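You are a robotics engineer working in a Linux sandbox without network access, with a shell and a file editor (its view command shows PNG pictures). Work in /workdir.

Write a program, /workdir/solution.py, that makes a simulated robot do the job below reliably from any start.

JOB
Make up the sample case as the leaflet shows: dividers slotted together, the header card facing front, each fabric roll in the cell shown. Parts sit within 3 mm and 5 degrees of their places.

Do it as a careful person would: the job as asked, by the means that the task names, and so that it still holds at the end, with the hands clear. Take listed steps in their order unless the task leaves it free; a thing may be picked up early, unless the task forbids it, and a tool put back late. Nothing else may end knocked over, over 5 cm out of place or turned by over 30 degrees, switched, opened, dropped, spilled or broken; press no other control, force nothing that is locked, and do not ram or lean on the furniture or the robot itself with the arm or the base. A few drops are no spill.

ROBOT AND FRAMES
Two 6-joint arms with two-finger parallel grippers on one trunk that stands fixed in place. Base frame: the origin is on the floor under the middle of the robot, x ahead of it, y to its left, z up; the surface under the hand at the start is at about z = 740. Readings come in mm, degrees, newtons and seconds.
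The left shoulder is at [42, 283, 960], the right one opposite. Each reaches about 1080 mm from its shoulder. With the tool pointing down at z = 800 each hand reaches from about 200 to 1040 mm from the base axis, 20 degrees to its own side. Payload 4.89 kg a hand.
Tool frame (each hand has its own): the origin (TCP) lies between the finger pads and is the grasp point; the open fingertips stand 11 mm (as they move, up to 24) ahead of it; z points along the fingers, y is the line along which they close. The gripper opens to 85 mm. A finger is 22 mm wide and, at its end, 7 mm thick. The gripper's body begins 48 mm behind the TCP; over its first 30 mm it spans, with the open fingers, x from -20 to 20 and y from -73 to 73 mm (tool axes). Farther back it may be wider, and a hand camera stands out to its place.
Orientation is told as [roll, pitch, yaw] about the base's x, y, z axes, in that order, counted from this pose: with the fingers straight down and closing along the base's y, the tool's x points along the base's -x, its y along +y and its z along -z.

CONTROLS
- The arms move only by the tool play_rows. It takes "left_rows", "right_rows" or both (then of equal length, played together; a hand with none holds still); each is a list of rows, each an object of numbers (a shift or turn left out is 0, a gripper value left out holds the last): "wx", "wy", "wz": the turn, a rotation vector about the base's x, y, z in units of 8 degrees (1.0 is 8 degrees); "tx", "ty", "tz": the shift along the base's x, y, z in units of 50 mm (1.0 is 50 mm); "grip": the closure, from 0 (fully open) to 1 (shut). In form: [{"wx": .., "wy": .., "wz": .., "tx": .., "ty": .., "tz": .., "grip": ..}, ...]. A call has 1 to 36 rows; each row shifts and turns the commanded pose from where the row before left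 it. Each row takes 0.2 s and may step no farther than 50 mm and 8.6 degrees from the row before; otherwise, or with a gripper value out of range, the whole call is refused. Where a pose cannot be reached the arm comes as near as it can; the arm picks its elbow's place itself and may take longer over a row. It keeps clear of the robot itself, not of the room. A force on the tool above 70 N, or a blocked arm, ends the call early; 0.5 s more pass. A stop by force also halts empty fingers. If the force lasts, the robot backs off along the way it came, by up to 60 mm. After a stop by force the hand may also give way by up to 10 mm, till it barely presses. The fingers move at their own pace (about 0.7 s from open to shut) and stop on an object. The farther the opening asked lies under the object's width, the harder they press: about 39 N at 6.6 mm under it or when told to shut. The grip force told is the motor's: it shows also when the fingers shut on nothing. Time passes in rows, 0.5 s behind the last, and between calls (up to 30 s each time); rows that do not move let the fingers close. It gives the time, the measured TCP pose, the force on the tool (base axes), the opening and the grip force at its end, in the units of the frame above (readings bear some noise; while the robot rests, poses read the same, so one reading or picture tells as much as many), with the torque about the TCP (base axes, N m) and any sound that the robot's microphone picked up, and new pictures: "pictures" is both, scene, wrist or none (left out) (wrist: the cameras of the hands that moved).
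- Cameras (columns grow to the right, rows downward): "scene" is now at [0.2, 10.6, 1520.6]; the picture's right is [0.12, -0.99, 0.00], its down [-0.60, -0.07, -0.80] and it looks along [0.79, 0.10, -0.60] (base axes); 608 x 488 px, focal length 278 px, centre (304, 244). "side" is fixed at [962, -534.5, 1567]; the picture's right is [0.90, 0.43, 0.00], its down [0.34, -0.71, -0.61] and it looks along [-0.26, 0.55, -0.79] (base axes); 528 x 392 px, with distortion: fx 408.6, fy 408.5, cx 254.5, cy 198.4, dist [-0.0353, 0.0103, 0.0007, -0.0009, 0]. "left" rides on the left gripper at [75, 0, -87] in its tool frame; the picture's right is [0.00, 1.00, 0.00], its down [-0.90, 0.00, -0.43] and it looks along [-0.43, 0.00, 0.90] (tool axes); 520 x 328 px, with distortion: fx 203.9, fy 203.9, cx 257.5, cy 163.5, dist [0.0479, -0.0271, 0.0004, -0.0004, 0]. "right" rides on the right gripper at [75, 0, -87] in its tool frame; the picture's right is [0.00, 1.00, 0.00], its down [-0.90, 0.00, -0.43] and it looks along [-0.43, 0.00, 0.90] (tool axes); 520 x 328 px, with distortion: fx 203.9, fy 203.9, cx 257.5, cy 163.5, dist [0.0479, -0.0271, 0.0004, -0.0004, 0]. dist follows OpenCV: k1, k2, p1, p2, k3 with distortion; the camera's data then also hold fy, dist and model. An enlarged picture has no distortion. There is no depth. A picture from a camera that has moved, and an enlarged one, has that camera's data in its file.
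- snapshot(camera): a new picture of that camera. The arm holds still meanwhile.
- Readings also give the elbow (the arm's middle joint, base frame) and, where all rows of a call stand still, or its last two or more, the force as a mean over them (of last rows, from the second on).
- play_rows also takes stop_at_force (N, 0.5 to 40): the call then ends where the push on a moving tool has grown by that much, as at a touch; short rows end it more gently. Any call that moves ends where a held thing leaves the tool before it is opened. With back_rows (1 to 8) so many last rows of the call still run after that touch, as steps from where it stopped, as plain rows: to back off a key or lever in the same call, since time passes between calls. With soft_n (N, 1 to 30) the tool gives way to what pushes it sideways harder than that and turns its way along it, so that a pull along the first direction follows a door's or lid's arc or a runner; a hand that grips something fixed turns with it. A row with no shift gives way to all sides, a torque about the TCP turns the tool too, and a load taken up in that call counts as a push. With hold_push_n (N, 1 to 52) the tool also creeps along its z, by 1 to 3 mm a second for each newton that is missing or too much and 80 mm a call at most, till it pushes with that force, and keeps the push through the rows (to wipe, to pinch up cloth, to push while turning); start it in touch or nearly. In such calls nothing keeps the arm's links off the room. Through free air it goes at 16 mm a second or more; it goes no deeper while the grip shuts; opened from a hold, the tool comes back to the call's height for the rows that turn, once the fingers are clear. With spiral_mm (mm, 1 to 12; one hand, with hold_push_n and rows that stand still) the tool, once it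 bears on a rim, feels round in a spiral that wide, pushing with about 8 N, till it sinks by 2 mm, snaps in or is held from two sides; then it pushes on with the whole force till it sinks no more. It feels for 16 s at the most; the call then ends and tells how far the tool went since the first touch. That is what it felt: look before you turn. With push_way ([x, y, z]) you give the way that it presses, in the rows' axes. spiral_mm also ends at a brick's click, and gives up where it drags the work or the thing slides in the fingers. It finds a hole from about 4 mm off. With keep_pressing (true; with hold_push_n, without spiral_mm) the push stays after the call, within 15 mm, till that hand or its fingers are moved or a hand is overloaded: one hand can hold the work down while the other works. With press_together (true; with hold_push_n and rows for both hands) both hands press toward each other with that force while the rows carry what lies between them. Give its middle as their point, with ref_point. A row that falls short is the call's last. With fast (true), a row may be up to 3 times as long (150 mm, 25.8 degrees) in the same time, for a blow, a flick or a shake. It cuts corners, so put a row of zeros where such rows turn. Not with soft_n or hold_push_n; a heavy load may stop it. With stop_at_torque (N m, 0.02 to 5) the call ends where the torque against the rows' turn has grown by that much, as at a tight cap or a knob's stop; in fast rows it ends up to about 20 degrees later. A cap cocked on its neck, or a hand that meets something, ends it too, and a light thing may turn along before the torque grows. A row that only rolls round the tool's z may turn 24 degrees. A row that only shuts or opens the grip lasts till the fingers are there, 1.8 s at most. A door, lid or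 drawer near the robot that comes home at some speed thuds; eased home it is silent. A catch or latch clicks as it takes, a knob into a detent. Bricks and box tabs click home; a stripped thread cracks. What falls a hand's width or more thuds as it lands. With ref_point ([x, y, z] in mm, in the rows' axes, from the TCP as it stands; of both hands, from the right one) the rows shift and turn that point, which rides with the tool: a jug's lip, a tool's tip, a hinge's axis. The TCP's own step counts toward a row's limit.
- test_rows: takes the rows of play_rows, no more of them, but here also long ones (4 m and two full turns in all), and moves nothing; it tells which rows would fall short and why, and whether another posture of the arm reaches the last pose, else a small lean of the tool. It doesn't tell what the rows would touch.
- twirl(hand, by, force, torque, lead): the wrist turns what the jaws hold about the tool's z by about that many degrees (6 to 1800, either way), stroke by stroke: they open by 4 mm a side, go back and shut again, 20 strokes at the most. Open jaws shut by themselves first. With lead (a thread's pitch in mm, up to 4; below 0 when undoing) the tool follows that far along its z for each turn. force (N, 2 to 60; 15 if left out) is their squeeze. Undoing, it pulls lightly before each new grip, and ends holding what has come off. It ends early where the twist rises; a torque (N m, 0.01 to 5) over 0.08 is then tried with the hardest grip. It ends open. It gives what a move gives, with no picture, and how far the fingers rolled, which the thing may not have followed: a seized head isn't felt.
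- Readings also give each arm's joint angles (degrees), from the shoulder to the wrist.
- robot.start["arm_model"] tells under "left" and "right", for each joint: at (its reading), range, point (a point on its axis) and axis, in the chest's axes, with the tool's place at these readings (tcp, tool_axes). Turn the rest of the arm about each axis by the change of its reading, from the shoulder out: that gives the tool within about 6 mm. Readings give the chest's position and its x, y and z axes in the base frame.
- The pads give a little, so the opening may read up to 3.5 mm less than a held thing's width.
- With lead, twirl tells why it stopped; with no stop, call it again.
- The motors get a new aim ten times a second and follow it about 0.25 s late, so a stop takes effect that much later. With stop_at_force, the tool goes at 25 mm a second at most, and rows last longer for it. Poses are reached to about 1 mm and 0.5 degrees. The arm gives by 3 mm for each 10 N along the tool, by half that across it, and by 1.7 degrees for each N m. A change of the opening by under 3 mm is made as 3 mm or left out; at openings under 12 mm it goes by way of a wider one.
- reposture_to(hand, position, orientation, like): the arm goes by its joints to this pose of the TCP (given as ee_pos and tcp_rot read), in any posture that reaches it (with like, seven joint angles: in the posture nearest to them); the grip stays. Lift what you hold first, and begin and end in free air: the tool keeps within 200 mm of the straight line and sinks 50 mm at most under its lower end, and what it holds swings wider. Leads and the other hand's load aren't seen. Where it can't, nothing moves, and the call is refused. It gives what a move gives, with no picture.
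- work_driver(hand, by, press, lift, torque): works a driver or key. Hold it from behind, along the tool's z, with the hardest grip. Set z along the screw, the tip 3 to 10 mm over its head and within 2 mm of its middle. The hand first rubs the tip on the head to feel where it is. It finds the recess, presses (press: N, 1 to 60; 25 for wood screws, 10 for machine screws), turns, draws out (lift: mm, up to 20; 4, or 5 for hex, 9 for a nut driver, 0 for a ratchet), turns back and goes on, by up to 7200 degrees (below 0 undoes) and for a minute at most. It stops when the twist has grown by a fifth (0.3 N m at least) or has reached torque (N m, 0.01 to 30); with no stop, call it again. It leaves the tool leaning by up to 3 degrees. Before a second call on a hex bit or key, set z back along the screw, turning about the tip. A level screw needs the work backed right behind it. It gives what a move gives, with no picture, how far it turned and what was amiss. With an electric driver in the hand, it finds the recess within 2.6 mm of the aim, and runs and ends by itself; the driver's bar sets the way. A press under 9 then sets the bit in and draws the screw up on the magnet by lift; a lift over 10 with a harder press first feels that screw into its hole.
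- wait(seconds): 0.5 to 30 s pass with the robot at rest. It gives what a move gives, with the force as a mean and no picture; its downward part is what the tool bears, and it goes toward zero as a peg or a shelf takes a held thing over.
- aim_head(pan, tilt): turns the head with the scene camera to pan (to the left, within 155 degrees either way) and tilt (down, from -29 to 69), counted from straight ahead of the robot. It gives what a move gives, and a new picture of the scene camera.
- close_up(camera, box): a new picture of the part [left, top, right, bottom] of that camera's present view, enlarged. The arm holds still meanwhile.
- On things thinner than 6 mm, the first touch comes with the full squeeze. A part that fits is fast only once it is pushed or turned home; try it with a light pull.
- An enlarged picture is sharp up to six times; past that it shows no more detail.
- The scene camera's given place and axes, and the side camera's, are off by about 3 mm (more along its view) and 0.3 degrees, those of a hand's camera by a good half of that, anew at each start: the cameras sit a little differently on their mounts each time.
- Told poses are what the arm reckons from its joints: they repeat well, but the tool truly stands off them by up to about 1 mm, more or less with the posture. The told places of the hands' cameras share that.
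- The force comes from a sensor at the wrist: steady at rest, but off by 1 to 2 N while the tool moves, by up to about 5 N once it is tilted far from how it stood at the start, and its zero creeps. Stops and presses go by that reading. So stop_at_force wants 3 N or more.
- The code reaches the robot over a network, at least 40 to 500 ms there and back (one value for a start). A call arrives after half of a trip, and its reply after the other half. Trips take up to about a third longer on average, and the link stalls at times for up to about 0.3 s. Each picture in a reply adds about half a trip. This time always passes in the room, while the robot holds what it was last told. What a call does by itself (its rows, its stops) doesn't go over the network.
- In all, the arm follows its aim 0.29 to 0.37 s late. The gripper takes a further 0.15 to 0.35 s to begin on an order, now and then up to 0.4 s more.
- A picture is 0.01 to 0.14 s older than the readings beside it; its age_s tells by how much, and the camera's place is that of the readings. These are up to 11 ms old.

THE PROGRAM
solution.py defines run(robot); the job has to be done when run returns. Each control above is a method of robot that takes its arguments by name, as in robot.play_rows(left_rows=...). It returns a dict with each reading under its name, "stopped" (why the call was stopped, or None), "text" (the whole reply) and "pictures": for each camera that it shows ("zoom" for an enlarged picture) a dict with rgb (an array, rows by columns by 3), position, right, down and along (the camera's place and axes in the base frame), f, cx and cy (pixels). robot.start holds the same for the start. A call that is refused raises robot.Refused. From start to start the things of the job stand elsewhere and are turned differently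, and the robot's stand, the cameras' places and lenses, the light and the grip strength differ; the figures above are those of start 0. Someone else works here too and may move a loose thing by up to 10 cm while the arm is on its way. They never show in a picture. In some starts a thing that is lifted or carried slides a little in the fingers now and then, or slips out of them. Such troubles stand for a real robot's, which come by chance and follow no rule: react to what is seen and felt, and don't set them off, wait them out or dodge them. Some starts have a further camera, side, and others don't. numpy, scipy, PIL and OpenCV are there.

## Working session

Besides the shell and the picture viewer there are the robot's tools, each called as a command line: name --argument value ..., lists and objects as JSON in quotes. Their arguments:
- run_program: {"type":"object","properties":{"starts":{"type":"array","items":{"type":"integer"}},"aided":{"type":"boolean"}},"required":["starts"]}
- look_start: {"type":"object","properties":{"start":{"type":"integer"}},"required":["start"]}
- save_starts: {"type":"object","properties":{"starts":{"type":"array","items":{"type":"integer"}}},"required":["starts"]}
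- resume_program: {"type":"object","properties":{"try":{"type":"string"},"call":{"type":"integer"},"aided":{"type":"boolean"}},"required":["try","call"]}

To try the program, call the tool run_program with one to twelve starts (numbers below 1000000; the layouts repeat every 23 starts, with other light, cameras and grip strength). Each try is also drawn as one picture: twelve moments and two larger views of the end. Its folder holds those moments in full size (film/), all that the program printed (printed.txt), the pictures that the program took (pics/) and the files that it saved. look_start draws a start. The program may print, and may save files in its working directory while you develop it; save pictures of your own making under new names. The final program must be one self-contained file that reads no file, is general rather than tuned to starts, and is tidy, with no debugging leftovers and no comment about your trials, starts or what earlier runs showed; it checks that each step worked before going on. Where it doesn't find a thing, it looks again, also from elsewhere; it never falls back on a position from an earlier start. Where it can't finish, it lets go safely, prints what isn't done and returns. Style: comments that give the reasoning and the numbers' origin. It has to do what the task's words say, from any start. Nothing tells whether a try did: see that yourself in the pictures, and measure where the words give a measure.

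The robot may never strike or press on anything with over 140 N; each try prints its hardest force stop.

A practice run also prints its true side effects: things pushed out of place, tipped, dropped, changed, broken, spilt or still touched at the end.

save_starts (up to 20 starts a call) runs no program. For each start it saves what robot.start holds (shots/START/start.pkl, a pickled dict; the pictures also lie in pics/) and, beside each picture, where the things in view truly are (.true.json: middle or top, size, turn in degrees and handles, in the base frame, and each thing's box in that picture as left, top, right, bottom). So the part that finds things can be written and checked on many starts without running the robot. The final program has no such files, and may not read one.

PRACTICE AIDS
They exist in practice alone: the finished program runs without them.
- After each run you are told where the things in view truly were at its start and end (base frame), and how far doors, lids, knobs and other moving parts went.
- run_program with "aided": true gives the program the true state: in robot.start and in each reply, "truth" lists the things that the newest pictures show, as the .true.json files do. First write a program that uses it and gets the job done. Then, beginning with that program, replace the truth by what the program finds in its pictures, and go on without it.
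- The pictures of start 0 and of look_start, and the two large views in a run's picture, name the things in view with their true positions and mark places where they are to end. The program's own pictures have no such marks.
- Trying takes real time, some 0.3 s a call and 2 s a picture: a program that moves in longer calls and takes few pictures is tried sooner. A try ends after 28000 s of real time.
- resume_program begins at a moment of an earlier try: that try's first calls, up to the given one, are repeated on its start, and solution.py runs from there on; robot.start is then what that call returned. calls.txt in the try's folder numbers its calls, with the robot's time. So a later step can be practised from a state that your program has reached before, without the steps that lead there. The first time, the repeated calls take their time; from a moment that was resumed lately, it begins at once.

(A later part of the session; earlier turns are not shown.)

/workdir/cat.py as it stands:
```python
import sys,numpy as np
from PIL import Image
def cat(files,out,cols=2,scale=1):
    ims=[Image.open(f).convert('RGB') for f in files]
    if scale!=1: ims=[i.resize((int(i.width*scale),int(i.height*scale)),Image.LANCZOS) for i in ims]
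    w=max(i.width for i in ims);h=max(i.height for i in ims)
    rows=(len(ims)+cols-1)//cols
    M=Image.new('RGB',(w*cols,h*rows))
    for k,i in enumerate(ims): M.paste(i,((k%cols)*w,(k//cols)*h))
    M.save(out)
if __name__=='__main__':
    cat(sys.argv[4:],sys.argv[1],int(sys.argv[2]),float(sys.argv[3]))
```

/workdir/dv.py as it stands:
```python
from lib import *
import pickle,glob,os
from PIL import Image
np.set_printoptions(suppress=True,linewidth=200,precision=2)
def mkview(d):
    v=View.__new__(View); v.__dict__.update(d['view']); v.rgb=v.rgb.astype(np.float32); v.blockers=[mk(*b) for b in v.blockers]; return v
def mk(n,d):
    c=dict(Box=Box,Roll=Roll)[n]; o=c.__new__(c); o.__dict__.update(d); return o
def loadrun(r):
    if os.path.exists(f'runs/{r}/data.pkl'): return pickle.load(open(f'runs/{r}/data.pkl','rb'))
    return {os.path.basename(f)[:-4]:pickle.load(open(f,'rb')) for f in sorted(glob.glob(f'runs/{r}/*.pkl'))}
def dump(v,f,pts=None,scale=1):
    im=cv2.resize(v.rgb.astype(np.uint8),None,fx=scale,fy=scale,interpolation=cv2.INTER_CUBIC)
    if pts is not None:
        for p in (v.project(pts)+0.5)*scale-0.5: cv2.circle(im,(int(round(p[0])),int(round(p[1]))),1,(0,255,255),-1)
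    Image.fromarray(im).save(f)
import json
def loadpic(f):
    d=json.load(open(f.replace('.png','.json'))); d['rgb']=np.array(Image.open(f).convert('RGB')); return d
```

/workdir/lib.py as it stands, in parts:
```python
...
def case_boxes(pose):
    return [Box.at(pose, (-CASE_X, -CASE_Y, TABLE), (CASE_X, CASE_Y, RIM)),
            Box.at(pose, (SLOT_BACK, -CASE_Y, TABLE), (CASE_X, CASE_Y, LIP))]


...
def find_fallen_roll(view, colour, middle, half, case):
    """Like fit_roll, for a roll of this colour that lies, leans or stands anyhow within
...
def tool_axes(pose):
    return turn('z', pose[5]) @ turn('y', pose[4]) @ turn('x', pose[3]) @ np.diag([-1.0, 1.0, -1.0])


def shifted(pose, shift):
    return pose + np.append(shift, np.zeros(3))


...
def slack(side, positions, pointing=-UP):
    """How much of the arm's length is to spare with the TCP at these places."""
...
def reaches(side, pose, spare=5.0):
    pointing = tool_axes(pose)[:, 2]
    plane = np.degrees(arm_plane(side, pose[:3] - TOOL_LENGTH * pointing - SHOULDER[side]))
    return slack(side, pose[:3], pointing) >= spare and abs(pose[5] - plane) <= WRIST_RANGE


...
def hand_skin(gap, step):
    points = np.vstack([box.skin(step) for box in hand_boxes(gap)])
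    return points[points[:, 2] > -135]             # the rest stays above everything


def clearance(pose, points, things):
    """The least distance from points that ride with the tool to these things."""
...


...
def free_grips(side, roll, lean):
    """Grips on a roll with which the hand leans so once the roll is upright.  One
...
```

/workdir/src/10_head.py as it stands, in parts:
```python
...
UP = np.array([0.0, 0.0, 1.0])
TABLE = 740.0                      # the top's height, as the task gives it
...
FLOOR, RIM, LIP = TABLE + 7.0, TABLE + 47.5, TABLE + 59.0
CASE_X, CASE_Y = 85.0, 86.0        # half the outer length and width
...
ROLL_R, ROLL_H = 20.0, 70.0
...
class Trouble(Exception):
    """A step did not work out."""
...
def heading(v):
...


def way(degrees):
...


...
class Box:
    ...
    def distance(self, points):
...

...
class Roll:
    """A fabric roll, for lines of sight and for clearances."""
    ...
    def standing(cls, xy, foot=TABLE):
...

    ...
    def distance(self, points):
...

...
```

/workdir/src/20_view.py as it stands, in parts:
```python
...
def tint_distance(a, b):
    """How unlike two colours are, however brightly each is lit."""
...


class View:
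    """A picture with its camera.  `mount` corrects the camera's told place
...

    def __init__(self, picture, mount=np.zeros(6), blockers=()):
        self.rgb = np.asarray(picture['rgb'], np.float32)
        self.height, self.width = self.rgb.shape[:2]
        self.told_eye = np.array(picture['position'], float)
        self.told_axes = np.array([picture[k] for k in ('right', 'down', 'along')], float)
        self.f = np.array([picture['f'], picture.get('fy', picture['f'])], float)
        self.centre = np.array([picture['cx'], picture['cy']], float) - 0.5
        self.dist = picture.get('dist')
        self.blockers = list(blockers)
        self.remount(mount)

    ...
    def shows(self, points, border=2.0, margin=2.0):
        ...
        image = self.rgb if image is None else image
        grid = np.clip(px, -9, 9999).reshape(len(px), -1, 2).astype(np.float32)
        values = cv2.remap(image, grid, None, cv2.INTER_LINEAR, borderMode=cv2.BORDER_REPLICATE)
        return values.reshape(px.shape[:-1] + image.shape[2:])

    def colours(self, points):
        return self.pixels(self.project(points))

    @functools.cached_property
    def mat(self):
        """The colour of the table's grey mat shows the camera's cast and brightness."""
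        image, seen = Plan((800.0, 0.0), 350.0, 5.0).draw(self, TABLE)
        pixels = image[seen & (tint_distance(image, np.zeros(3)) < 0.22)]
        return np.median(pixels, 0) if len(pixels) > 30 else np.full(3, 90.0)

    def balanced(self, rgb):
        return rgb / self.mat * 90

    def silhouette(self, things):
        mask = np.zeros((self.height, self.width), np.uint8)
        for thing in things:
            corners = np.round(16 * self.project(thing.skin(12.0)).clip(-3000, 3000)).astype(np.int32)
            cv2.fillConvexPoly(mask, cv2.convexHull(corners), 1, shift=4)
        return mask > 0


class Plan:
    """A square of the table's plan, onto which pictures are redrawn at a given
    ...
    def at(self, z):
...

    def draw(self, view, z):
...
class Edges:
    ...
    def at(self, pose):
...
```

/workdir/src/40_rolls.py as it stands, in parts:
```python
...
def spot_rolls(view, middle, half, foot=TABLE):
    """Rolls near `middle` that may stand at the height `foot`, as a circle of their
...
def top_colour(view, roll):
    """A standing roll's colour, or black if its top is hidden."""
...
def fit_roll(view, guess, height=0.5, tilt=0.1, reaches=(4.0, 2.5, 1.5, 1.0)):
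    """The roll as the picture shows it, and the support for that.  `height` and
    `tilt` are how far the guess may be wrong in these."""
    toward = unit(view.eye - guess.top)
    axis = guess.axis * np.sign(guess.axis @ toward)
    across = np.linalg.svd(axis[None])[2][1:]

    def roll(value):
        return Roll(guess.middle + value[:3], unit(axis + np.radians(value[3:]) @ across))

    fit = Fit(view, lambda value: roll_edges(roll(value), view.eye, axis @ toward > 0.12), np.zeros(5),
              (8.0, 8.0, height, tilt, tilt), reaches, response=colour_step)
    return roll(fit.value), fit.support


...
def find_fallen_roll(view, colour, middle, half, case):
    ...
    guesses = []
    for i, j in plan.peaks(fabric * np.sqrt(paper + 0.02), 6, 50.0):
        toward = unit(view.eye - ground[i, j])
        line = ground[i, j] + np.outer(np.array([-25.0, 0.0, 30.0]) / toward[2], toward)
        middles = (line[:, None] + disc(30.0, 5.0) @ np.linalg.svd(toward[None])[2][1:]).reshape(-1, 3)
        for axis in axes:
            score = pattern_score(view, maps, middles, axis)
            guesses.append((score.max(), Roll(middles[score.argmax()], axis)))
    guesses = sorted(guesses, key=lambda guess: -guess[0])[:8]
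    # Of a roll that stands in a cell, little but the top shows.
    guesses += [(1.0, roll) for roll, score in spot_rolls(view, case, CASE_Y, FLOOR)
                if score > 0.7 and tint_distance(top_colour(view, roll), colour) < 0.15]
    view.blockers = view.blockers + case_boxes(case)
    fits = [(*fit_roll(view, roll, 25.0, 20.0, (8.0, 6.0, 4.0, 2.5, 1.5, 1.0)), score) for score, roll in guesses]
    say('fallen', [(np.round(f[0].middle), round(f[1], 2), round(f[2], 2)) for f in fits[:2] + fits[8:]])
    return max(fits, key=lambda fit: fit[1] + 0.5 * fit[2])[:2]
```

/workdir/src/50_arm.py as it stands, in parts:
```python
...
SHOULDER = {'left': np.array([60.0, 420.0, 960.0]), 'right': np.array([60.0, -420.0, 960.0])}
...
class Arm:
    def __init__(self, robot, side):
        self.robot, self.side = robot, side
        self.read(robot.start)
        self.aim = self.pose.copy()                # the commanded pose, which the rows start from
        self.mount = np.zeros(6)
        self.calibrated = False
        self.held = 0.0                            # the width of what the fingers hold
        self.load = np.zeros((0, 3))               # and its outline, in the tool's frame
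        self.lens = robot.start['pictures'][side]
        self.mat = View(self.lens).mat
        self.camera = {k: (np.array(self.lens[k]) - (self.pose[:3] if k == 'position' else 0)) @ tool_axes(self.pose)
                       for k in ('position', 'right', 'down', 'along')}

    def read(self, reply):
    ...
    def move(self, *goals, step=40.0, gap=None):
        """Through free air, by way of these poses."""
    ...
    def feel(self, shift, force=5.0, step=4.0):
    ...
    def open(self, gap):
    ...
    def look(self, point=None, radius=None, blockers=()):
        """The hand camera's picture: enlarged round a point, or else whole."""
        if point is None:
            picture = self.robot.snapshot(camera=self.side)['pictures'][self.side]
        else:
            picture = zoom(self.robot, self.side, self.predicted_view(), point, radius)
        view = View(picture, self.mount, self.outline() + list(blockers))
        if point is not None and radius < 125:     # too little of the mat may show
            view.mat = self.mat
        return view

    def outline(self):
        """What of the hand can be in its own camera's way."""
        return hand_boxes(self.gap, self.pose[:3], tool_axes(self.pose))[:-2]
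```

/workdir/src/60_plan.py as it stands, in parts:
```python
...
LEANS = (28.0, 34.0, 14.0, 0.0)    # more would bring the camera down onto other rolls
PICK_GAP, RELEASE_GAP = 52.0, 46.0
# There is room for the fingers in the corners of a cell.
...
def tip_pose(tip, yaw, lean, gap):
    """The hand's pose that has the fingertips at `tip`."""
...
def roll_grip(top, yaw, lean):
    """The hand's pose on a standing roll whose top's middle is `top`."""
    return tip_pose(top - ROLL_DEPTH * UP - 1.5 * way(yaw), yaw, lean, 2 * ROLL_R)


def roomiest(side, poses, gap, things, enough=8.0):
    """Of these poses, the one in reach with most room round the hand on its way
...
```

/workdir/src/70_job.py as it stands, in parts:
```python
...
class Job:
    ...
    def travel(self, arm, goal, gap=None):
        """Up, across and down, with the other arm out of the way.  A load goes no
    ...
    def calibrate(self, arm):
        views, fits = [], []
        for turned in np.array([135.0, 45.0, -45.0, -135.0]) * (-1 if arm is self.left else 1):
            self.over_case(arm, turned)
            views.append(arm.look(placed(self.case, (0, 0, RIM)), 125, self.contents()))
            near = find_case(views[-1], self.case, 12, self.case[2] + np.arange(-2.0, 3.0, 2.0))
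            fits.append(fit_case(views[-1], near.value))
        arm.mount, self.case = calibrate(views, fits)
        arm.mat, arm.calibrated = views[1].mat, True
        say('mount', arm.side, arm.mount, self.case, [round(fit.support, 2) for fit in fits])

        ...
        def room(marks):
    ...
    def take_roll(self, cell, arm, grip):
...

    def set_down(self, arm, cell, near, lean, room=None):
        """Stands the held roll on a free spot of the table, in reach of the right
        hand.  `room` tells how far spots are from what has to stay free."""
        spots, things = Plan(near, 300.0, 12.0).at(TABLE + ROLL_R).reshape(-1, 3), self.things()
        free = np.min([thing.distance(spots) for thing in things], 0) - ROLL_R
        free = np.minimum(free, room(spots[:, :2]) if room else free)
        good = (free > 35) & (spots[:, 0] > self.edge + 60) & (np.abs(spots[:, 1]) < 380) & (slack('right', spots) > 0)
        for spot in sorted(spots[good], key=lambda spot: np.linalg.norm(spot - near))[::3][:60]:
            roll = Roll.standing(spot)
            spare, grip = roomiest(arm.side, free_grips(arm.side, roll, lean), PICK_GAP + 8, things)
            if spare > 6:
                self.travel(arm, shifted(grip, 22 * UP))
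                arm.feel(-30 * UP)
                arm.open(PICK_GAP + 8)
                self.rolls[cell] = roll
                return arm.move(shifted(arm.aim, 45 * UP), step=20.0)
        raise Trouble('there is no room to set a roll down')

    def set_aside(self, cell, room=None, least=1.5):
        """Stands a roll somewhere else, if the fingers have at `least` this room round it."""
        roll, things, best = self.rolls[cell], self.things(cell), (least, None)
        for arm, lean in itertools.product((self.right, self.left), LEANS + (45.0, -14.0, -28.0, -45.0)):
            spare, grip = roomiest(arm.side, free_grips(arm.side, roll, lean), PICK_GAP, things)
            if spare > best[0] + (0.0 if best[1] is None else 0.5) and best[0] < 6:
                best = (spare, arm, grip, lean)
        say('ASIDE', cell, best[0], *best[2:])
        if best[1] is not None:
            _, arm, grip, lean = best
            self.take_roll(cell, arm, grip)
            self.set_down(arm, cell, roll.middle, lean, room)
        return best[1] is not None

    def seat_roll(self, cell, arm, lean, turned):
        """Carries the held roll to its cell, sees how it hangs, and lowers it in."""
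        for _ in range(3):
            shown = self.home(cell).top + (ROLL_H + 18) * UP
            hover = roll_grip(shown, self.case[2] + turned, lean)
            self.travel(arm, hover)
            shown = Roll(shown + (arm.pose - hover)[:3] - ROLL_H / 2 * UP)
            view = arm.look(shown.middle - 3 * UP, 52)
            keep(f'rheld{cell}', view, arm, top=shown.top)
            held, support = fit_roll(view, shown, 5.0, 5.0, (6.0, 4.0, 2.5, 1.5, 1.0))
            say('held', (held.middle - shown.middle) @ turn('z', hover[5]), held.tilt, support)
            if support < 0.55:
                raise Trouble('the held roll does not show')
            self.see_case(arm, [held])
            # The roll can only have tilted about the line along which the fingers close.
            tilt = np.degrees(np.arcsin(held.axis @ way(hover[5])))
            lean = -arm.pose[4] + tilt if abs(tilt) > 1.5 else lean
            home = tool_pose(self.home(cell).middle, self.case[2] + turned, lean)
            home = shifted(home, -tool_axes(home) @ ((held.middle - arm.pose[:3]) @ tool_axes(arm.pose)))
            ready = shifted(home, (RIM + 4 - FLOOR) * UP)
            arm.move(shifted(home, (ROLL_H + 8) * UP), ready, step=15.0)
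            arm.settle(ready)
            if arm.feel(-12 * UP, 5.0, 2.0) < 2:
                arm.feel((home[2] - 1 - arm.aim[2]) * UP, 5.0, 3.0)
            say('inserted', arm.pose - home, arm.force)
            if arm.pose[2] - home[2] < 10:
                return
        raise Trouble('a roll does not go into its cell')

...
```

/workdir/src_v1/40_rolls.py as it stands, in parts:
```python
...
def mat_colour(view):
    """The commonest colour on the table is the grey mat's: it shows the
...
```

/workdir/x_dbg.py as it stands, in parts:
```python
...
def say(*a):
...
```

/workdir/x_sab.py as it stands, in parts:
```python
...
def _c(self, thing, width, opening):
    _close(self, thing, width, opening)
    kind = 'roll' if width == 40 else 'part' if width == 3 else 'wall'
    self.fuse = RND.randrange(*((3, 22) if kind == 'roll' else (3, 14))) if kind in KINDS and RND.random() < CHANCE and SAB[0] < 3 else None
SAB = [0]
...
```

run_program --starts '[46,47,48,49]'

```text
start 46: the program ran to its end; ended at 607 s after 281 calls; force stops 0; side effects: none; picture: runs/016_start46/film.png
truly, at the start (base frame, mm): sample case middle [789.0, -10.0, 769.0], turned -101.0 degrees; long divider middle [647.0, 182.0, 768.0], turned -57.0 degrees; cross divider middle [714.0, 226.0, 768.0], turned -57.0 degrees; long divider middle [680.0, 204.0, 768.0], turned -57.0 degrees; cross divider middle [747.0, 248.0, 768.0], turned -57.0 degrees; header card middle [778.0, 269.0, 810.0], turned -57.0 degrees; fabric roll middle [735.0, -219.0, 775.0], turned -89.0 degrees; fabric roll middle [891.0, -292.0, 775.0], turned -79.0 degrees; fabric roll middle [646.0, -127.0, 775.0], turned -95.0 degrees; fabric roll middle [831.0, -163.0, 775.0],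 turned -94.0 degrees; fabric roll middle [611.0, -289.0, 775.0], turned -86.0 degrees; fabric roll middle [931.0, -217.0, 775.0], turned -113.0 degrees; fabric roll middle [619.0, -230.0, 775.0], turned -87.0 degrees; fabric roll middle [683.0, -308.0, 775.0], turned 111.0 degrees; fabric roll middle [721.0, -163.0, 775.0], turned -92.0 degrees; slotted block middle [714.0, 226.0, 750.0], turned -57.0 degrees
truly, at the end (base frame, mm): sample case middle [789.0, -9.0, 769.0], turned -100.0 degrees; long divider middle [808.0, -13.0, 767.0], turned -100.0 degrees; cross divider middle [780.0, -34.0, 767.0], turned 170.0 degrees; long divider middle [761.0, -5.0, 767.0], turned -100.0 degrees; cross divider middle [789.0, 17.0, 767.0], turned 170.0 degrees; header card middle [865.0, -22.0, 809.0], turned -101.0 degrees; fabric roll middle [839.0, 31.0, 782.0], turned -103.0 degrees; fabric roll middle [830.0, -19.0, 782.0], turned -54.0 degrees; fabric roll middle [822.0, -66.0, 782.0], turned -87.0 degrees; fabric roll middle [792.0, 42.0, 782.0], turned -82.0 degrees; fabric roll middle [784.0, -8.0, 782.0], turned -80.0 degrees; fabric roll middle [774.0, -59.0, 782.0], turned -97.0 degrees; fabric roll middle [745.0, 49.0, 782.0], turned -83.0 degrees; fabric roll middle [737.0, 0.0, 782.0], turned 130.0 degrees; fabric roll middle [728.0, -50.0, 782.0], turned -84.0 degrees
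done
SABOTAGE right [829.3  27.6 853.6  -0.1 -28.   29.7]
TROUBLE let go
INSPECT 0 [841.    33.17 777.97] 0.96 0.86
SABOTAGE right [820.  -22.6 865.1   0.3 -28.1  29.5]
TROUBLE let go
INSPECT 1 [831.89 -16.41 778.15] 1.55 0.92
SABOTAGE right [810.  -72.4 909.9  -0.3 -27.8  30. ]
TROUBLE let go
INSPECT 2 [819.4  -66.46 783.5 ] 2.85 0.86
TROUBLE a roll is not where it was
INSPECT 6 [ 569.47 -200.3   772.52] 0.04 0.92

start 47: the program ran to its end; ended at 485 s after 310 calls; force stops 0; side effects: none; picture: runs/016_start47/film.png
truly, at the start (base frame, mm): sample case middle [785.0, 23.0, 769.0], turned -87.0 degrees; long divider middle [791.0, 243.0, 768.0], turned -90.0 degrees; cross divider middle [871.0, 243.0, 768.0], turned -90.0 degrees; long divider middle [831.0, 243.0, 768.0], turned -90.0 degrees; cross divider middle [911.0, 243.0, 768.0], turned -90.0 degrees; header card middle [948.0, 243.0, 810.0], turned -90.0 degrees; fabric roll middle [792.0, -208.0, 775.0], turned -98.0 degrees; fabric roll middle [890.0, -324.0, 775.0], turned -81.0 degrees; fabric roll middle [641.0, -59.0, 775.0], turned -58.0 degrees; fabric roll middle [946.0, -117.0, 775.0], turned 148.0 degrees; fabric roll middle [670.0, -266.0, 775.0], turned -77.0 degrees; fabric roll middle [976.0, -184.0, 775.0], turned -99.0 degrees; fabric roll middle [668.0, -153.0, 775.0], turned -107.0 degrees; fabric roll middle [803.0, -332.0, 775.0], turned -59.0 degrees; fabric roll middle [837.0, -143.0, 775.0], turned -75.0 degrees; slotted block middle [871.0, 243.0, 750.0], turned -90.0 degrees
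truly, at the end (base frame, mm): sample case middle [785.0, 24.0, 769.0], turned -87.0 degrees; long divider middle [804.0, 25.0, 767.0], turned -87.0 degrees; cross divider middle [782.0, -1.0, 767.0], turned -177.0 degrees; long divider middle [757.0, 22.0, 767.0], turned -87.0 degrees; cross divider middle [779.0, 49.0, 767.0], turned -177.0 degrees; header card middle [862.0, 29.0, 809.0], turned -87.0 degrees; fabric roll middle [824.0, 76.0, 782.0], turned -72.0 degrees; fabric roll middle [827.0, 26.0, 782.0], turned -45.0 degrees; fabric roll middle [829.0, -25.0, 782.0], turned -47.0 degrees; fabric roll middle [777.0, 75.0, 782.0], turned 172.0 degrees; fabric roll middle [779.0, 24.0, 782.0], turned -49.0 degrees; fabric roll middle [782.0, -28.0, 782.0], turned -71.0 degrees; fabric roll middle [729.0, 72.0, 782.0], turned -87.0 degrees; fabric roll middle [733.0, 21.0, 782.0], turned -23.0 degrees; fabric roll middle [735.0, -30.0, 782.0], turned -51.0 degrees
done
cross BLOCKED [-0.54 -1.04 33.28] [-5.88  0.61  6.6 ] [-0.03 -0.14  0.03] 63.76
SABOTAGE right [814.2  68.4 865.    0.2 -27.9  42.9]
TROUBLE let go
INSPECT 0 [825.77  77.89 778.16] 0.91 0.92
TROUBLE a roll is not in its cell
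INSPECT 3 [778.76  76.28 778.6 ] 1.55 0.95
SABOTAGE right [820.1 -32.8 865.1   0.2 -28.2  42.8]
TROUBLE let go
INSPECT 2 [831.98 -23.63 777.45] 1.19 0.89

start 48: the program ran to its end; ended at 562 s after 320 calls; force stops 0; side effects: none; picture: runs/016_start48/film.png
truly, at the start (base frame, mm): sample case middle [835.0, 128.0, 769.0], turned 91.0 degrees; long divider middle [762.0, 384.0, 768.0], turned -111.0 degrees; cross divider middle [836.0, 355.0, 768.0], turned -111.0 degrees; long divider middle [799.0, 369.0, 768.0], turned -111.0 degrees; cross divider middle [874.0, 340.0, 768.0], turned -111.0 degrees; header card middle [908.0, 326.0, 810.0], turned -111.0 degrees; fabric roll middle [928.0, -131.0, 775.0], turned -88.0 degrees; fabric roll middle [940.0, -195.0, 775.0], turned -76.0 degrees; fabric roll middle [791.0, -114.0, 775.0], turned -96.0 degrees; fabric roll middle [934.0, -30.0, 775.0], turned -97.0 degrees; fabric roll middle [630.0, -189.0, 775.0], turned -64.0 degrees; fabric roll middle [857.0, -118.0, 775.0], turned 61.0 degrees; fabric roll middle [706.0, -152.0, 775.0], turned -82.0 degrees; fabric roll middle [825.0, -190.0, 775.0], turned -74.0 degrees; fabric roll middle [681.0, -28.0, 775.0], turned -54.0 degrees; slotted block middle [836.0, 355.0, 750.0], turned -111.0 degrees
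truly, at the end (base frame, mm): sample case middle [834.0, 103.0, 769.0], turned -65.0 degrees; long divider middle [852.0, 111.0, 767.0], turned -65.0 degrees; cross divider middle [841.0, 78.0, 767.0], turned -154.0 degrees; long divider middle [809.0, 90.0, 767.0], turned -65.0 degrees; cross divider middle [820.0, 124.0, 767.0], turned -155.0 degrees; header card middle [904.0, 137.0, 809.0], turned -65.0 degrees; fabric roll middle [850.0, 166.0, 782.0], turned -21.0 degrees; fabric roll middle [856.0, -43.0, 760.0], turned -96.0 degrees; fabric roll middle [894.0, 74.0, 782.0], turned -53.0 degrees; fabric roll middle [808.0, 146.0, 782.0], turned -56.0 degrees; fabric roll middle [831.0, 99.0, 782.0], turned -15.0 degrees; fabric roll middle [852.0, 54.0, 782.0], turned 106.0 degrees; fabric roll middle [766.0, 127.0, 782.0], turned -35.0 degrees; fabric roll middle [788.0, 80.0, 782.0], turned -25.0 degrees; fabric roll middle [809.0, 33.0, 782.0], turned -21.0 degrees
not done: there is no room for the fingers round a roll
SABOTAGE right [882.8  32.6 908.4  -0.2 -27.9  52.7]
TROUBLE let go
INSPECT 1 [858.72 -43.85 757.51] 90.57 0.87
ASIDE 1 1.5
ASIDE 1 1.5
ASIDE 1 1.5
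SABOTAGE right [824.4  89.4 865.1   0.  -28.1  65.3]
TROUBLE let go
INSPECT 1 [858.82 -43.58 757.11] 90.32 0.84
INSPECT 4 [839.23 129.03 761.55] 68.44 1.0
ASIDE 1 1.5
ASIDE 4 1.5
SABOTAGE right [760.5 115.7 860.    0.  -28.5  65.5]
TROUBLE let go
INSPECT 1 [858.85 -43.76 757.32] 90.38 0.87
INSPECT 4 [833.43  99.42 777.71] 0.64 0.89
INSPECT 6 [767.8  127.29 778.76] 0.24 0.95
ASIDE 1 1.5
ASIDE 1 1.5
ASIDE 1 1.5
ASIDE 1 1.5
ASIDE 1 -2.5
TROUBLE there is no room for the fingers round a roll
INSPECT 1 [858.63 -43.9  757.43] 90.29 0.87
ASIDE 1 1.5
ASIDE 1 -2.5
TROUBLE there is no room for the fingers round a roll
INSPECT 1 [858.89 -43.69 757.22] 90.37 0.86
ASIDE 1 1.5
ASIDE 1 -2.5
TROUBLE there is no room for the fingers round a roll
INSPECT 1 [858.99 -43.83 757.14] 90.36 0.87
ASIDE 1 1.5
ASIDE 1 -2.5
TROUBLE there is no room for the fingers round a roll

start 49: the program ran to its end; ended at 527 s after 338 calls; force stops 0; side effects: none; picture: runs/016_start49/film.png
truly, at the start (base frame, mm): sample case middle [852.0, 106.0, 769.0], turned -90.0 degrees; long divider middle [844.0, 379.0, 768.0], turned -123.0 degrees; cross divider middle [911.0, 335.0, 768.0], turned -123.0 degrees; long divider middle [877.0, 357.0, 768.0], turned -123.0 degrees; cross divider middle [944.0, 313.0, 768.0], turned -123.0 degrees; header card middle [975.0, 293.0, 810.0], turned -123.0 degrees; fabric roll middle [811.0, -133.0, 775.0], turned -86.0 degrees; fabric roll middle [883.0, -230.0, 775.0], turned -51.0 degrees; fabric roll middle [622.0, 56.0, 775.0], turned -98.0 degrees; fabric roll middle [896.0, -58.0, 775.0], turned -99.0 degrees; fabric roll middle [648.0, -190.0, 775.0], turned -40.0 degrees; fabric roll middle [988.0, -103.0, 775.0], turned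 -119.0 degrees; fabric roll middle [723.0, -130.0, 775.0], turned -95.0 degrees; fabric roll middle [812.0, -236.0, 775.0], turned -94.0 degrees; fabric roll middle [821.0, -51.0, 775.0], turned -89.0 degrees; slotted block middle [911.0, 335.0, 750.0], turned -123.0 degrees
truly, at the end (base frame, mm): sample case middle [853.0, 106.0, 769.0], turned -90.0 degrees; long divider middle [871.0, 106.0, 767.0], turned -90.0 degrees; cross divider middle [848.0, 80.0, 767.0], turned 180.0 degrees; long divider middle [824.0, 106.0, 767.0], turned -90.0 degrees; cross divider middle [848.0, 131.0, 767.0], turned 180.0 degrees; header card middle [929.0, 107.0, 809.0], turned -90.0 degrees; fabric roll middle [895.0, 156.0, 782.0], turned -67.0 degrees; fabric roll middle [894.0, 105.0, 782.0], turned -24.0 degrees; fabric roll middle [894.0, 55.0, 782.0], turned -90.0 degrees; fabric roll middle [848.0, 156.0, 782.0], turned -83.0 degrees; fabric roll middle [847.0, 106.0, 782.0], turned -122.0 degrees; fabric roll middle [847.0, 55.0, 782.0], turned -98.0 degrees; fabric roll middle [801.0, 157.0, 782.0], turned -79.0 degrees; fabric roll middle [801.0, 105.0, 782.0], turned -69.0 degrees; fabric roll middle [799.0, 55.0, 782.0], turned -75.0 degrees
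done
cross BLOCKED [-0.75 -0.09 33.36] [-6.31  1.35  6.9 ] [ 0.01 -0.17  0.05] 68.53
SABOTAGE right [886.2  46.6 863.8  -0.3 -27.6  40.2]
TROUBLE let go
INSPECT 2 [896.36  52.96 780.85] 0.9 0.93
SABOTAGE right [750.5 -32.6 904.9  -0.1 -28.   31.3]
TROUBLE let go
INSPECT 4 [681.86 -79.32 759.53] 89.8 1.0
ASIDE 4 14.51 [660.95 -49.93 776.91   0.    45.2  125.43] 45.0
SABOTAGE right [839.1  98.7 855.3  -0.2 -28.   39.6]
TROUBLE let go
INSPECT 4 [850.42 106.35 779.21] 0.59 0.92
OFF 2
```

```bash
cd /workdir && grep -B2 "not in its cell" runs/016_start47/log.txt; grep -B3 "not where" runs/016_start46/log.txt; grep -B1 "INSPECT 4" runs/016_start48/log.txt | head -3;  python3 - <<'EOF'
from dv import *
D=loadrun('016_start48'); ks=sorted([k for k in D if k.startswith('inspect')],key=len)
for i in (0,2): dump(mkview(D[ks[i]]),f'v/i{i}.png')
k=sorted([k for k in D if k.startswith('lost')],key=len)[-1]; dump(mkview(D[k]),'v/i3.png')
d=D[ks[0]]; v=mkview(d); bl=list(v.blockers)
roll,s=find_fallen_roll.__globals__.update(say=lambda *a:None) or find_fallen_roll(v,d['colour'],d['near'],80,d['case'])
print(roll.middle,roll.axis)
for side in ('right','left'):
  for lean in (45,-45):
    for g in free_grips(side,roll,lean):
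        print(side,lean,g,slack(side,g[:3]+40*UP,tool_axes(g)[:,2]),reaches(side,shifted(g,40*UP)),clearance(g,hand_skin(52,4.),case_boxes(d['case'])+bl[-12:][-1:]))
EOF
python3 cat.py v/a.png 3 1 v/i0.png v/i2.png v/i3.png
```

```text
see_case [784.84  23.95   3.06   0.24] [ 0.03 -0.02  0.04] support 0.99 359
set 3 [-0.1   0.27] 0.87 0.18
TROUBLE a roll is not in its cell
set 4 [0.55 0.96] 0.92 0.02
plan 6 8.2
roll 6 right [  0.   -28.    18.92] fit [ 5.54 16.85  0.28] 0.14
TROUBLE a roll is not where it was
fallen [(array([815.,  89., 804.]), np.float64(0.53), np.float32(0.95)), (array([833.,  92., 780.]), np.float64(0.52), np.float32(0.95)), (array([810.,  86., 812.]), np.float64(0.57), 1.0)]
INSPECT 4 [839.23 129.03 761.55] 68.44 1.0
--
[858.72 -43.85 757.51] [-0.99  0.11 -0.01]
right 45 [822.77 -39.7  774.67   0.    45.57 173.43] 189.39621651060327 True -14.635361760856767
right 45 [894.32 -47.95 775.38   0.    44.43  -6.57] -168.7917961402245 False 12.880981072735494
right -45 [822.8  -39.71 771.67   0.   -45.57  -6.57] 189.16430121762232 True -17.635215809745773
right -45 [894.35 -47.95 772.38   0.   -44.43 173.43] -168.53030882723567 False -9.999363657462341
left 45 [ 822.77  -39.7   774.67    0.     45.57 -186.57] 162.98594154203602 True -14.635361760856767
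left 45 [894.32 -47.95 775.38   0.    44.43  -6.57] -222.04762348027907 False 12.880981072735494
left -45 [822.8  -39.71 771.67   0.   -45.57  -6.57] 162.74566102795347 True -17.635215809745773
left -45 [ 894.35  -47.95  772.38    0.    -44.43 -186.57] -221.79895878213597 False -9.999363657462341
```

View /workdir/v/a.png

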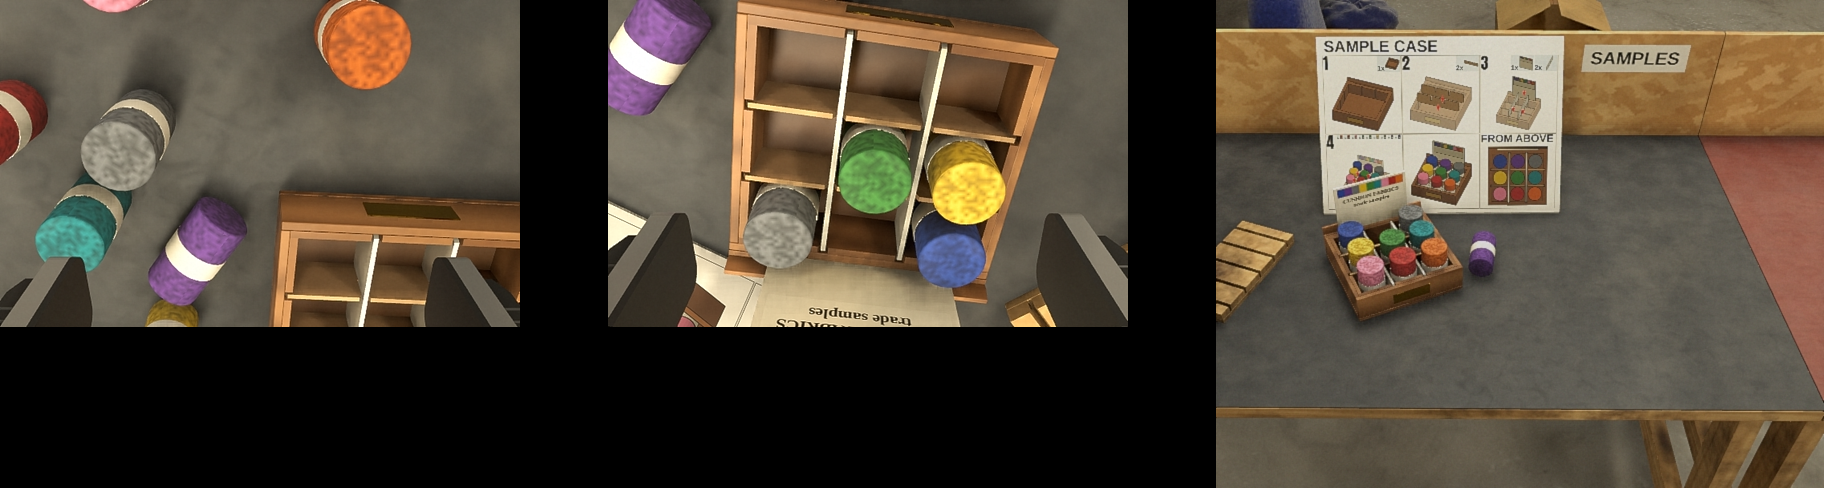

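```bash
cd /workdir && python3 - <<'EOF'
def sub(p,*pairs):
    s=open(p).read()
    for a,b in zip(pairs[::2],pairs[1::2]):
        assert s.count(a)==1,(p,a,s.count(a))
        s=s.replace(a,b)
    open(p,'w').write(s)
open('ed.py','w').write('''def sub(p,*pairs):
    p='/workdir/src/'+p if not p.startswith('/') else p
    s=open(p).read()
    for a,b in zip(pairs[::2],pairs[1::2]):
        assert s.count(a)==1,(p,a,s.count(a))
        s=s.replace(a,b)
    open(p,'w').write(s)
def cut(p,a,b,new):
    p='/workdir/src/'+p if not p.startswith('/') else p
    s=open(p).read(); i=s.index(a); j=s.index(b,i) if b else len(s)
    open(p,'w').write(s[:i]+new+s[j:])
''')
from ed import *
cut('20_view.py','    @functools.cached_property','    def silhouette','''    def mat_colour(self):
        """The commonest colour on the table is the grey mat's: it shows the
        camera's colour cast and brightness."""
        image, seen = Plan((800.0, 0.0), 350.0, 5.0).draw(self, TABLE)
        pixels = image[seen & (tint_distance(image, np.zeros(3)) < 0.22)]
        return np.median(pixels, 0) if len(pixels) > 30 else np.full(3, 90.0)

    def balanced(self, rgb):
        """Colours as a camera would show them that sees the mat as a grey of 90."""
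        self.mat = self.mat_colour() if self.mat is None else self.mat
        return rgb / self.mat * 90

''')
sub('20_view.py','mount=np.zeros(6), blockers=()):','mount=np.zeros(6), blockers=(), mat=None):','        self.blockers = list(blockers)\n','        self.blockers, self.mat = list(blockers), mat\n')
cut('50_arm.py','        view = View(picture, self.mount','    def outline','        return View(picture, self.mount, self.outline() + list(blockers), self.mat)\n\n')
sub('50_arm.py','View(self.lens).mat\n','View(self.lens).mat_colour()\n')
sub('70_job.py','views[1].mat, True','views[1].mat_colour(), True')
sub('40_rolls.py','return roll(fit.value), fit.support','return roll(fit.value), fit.good.sum() / max(fit.seen.sum(), 30)')
cut('40_rolls.py','    guesses = sorted(guesses',None,'''    view.blockers = view.blockers + case_boxes(case)
    fits = [(*fit_roll(view, roll, 25.0, 20.0, (8.0, 6.0, 4.0, 2.5, 1.5, 1.0)), score)
            for score, roll in sorted(guesses, key=lambda guess: -guess[0])[:8]]
    # Of a roll that stands in a cell, little but the top shows.
    fits += [(*fit_roll(view, roll), 1.0) for roll, score in spot_rolls(view, case, CASE_Y, FLOOR)
             if score > 0.6 and tint_distance(top_colour(view, roll), colour) < 0.17]
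    say('fallen', [(np.round(f[0].middle), round(f[1], 2), round(f[2], 2)) for f in fits[:2] + fits[8:]])
    return max(fits, key=lambda fit: fit[1] + 0.5 * fit[2])[:2]
''')
sub('60_plan.py','''    """The hand's pose on a standing roll whose top's middle is `top`."""
''','''    """The hand's pose on a standing roll whose top's middle is `top`."""
    if lean == CROSSWISE:
        return tip_pose(top - ROLL_H / 2 * UP + 7.0 * way(yaw), yaw, lean, 2 * ROLL_R)
''','PICK_GAP, RELEASE_GAP =','''# A fallen roll takes other leans too.  Held crosswise it can only be laid down again.
CROSSWISE = 90.0
ALL_LEANS = LEANS + (45.0, -14.0, -28.0, -45.0)
PICK_GAP, RELEASE_GAP =''')
cut('70_job.py','    def set_down','    def seat_roll','''    def set_down(self, arm, cell, near, lean, room=None):
        """Puts the held roll on a free spot of the table, in reach of the right hand.
        `room` tells how far spots are from what has to stay free."""
        spots, things = Plan(near, 300.0, 16.0).at(TABLE + ROLL_R).reshape(-1, 3), self.things()
        free = np.min([thing.distance(spots) for thing in things], 0) - ROLL_R
        free = np.minimum(free, room(spots[:, :2]) if room else free)
        good = (free > 35) & (spots[:, 0] > self.edge + 60) & (np.abs(spots[:, 1]) < 380) & (slack('right', spots) > 0)
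        for spot in sorted(spots[good], key=lambda spot: np.linalg.norm(spot - near))[:200:2]:
            roll = Roll.standing(spot)
            if lean == CROSSWISE:                  # it must lie so that it can then be stood up
                roll = Roll(spot, way(heading(spot - SHOULDER['right']) + 35))
                if roomiest('right', free_grips('right', roll, 45.0), PICK_GAP, things)[0] < 7:
                    continue
            spare, grip = roomiest(arm.side, free_grips(arm.side, roll, lean), PICK_GAP + 8, things)
            if spare > 6:
                self.travel(arm, shifted(grip, 22 * UP))
                arm.feel(-30 * UP)
                arm.open(PICK_GAP + 8)
                self.rolls[cell] = roll
                return arm.move(shifted(arm.aim, 45 * UP), step=20.0)
        raise Trouble('there is no room to set a roll down')

    def set_aside(self, cell, room=None, least=1.5):
        """Puts a roll somewhere else, if the fingers have at `least` this room round it."""
        roll, things = self.rolls[cell], self.things(cell)
        for leans in (ALL_LEANS, (CROSSWISE,) if roll.tilt else ()):
            ways = [(*roomiest(arm.side, free_grips(arm.side, roll, lean), PICK_GAP, things), arm, lean)
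                    for arm, lean in itertools.product((self.right, self.left), leans)]
            spare, grip, arm, lean = max(ways, key=lambda way: min(way[0], 6.0), default=(-99.0,) * 4)
            if spare > least:
                say('ASIDE', cell, spare, arm.side, grip, lean)
                self.take_roll(cell, arm, grip)
                self.set_down(arm, cell, roll.middle, lean, room)
                return True
        return False

''')
EOF
sed -i 's/RND.randrange(\*((3, 22) if/RND.randrange(*((3, 13) if/' x_sab.py; ./build.sh x_dbg.py x_sab.py
```

```text
(no output)
```

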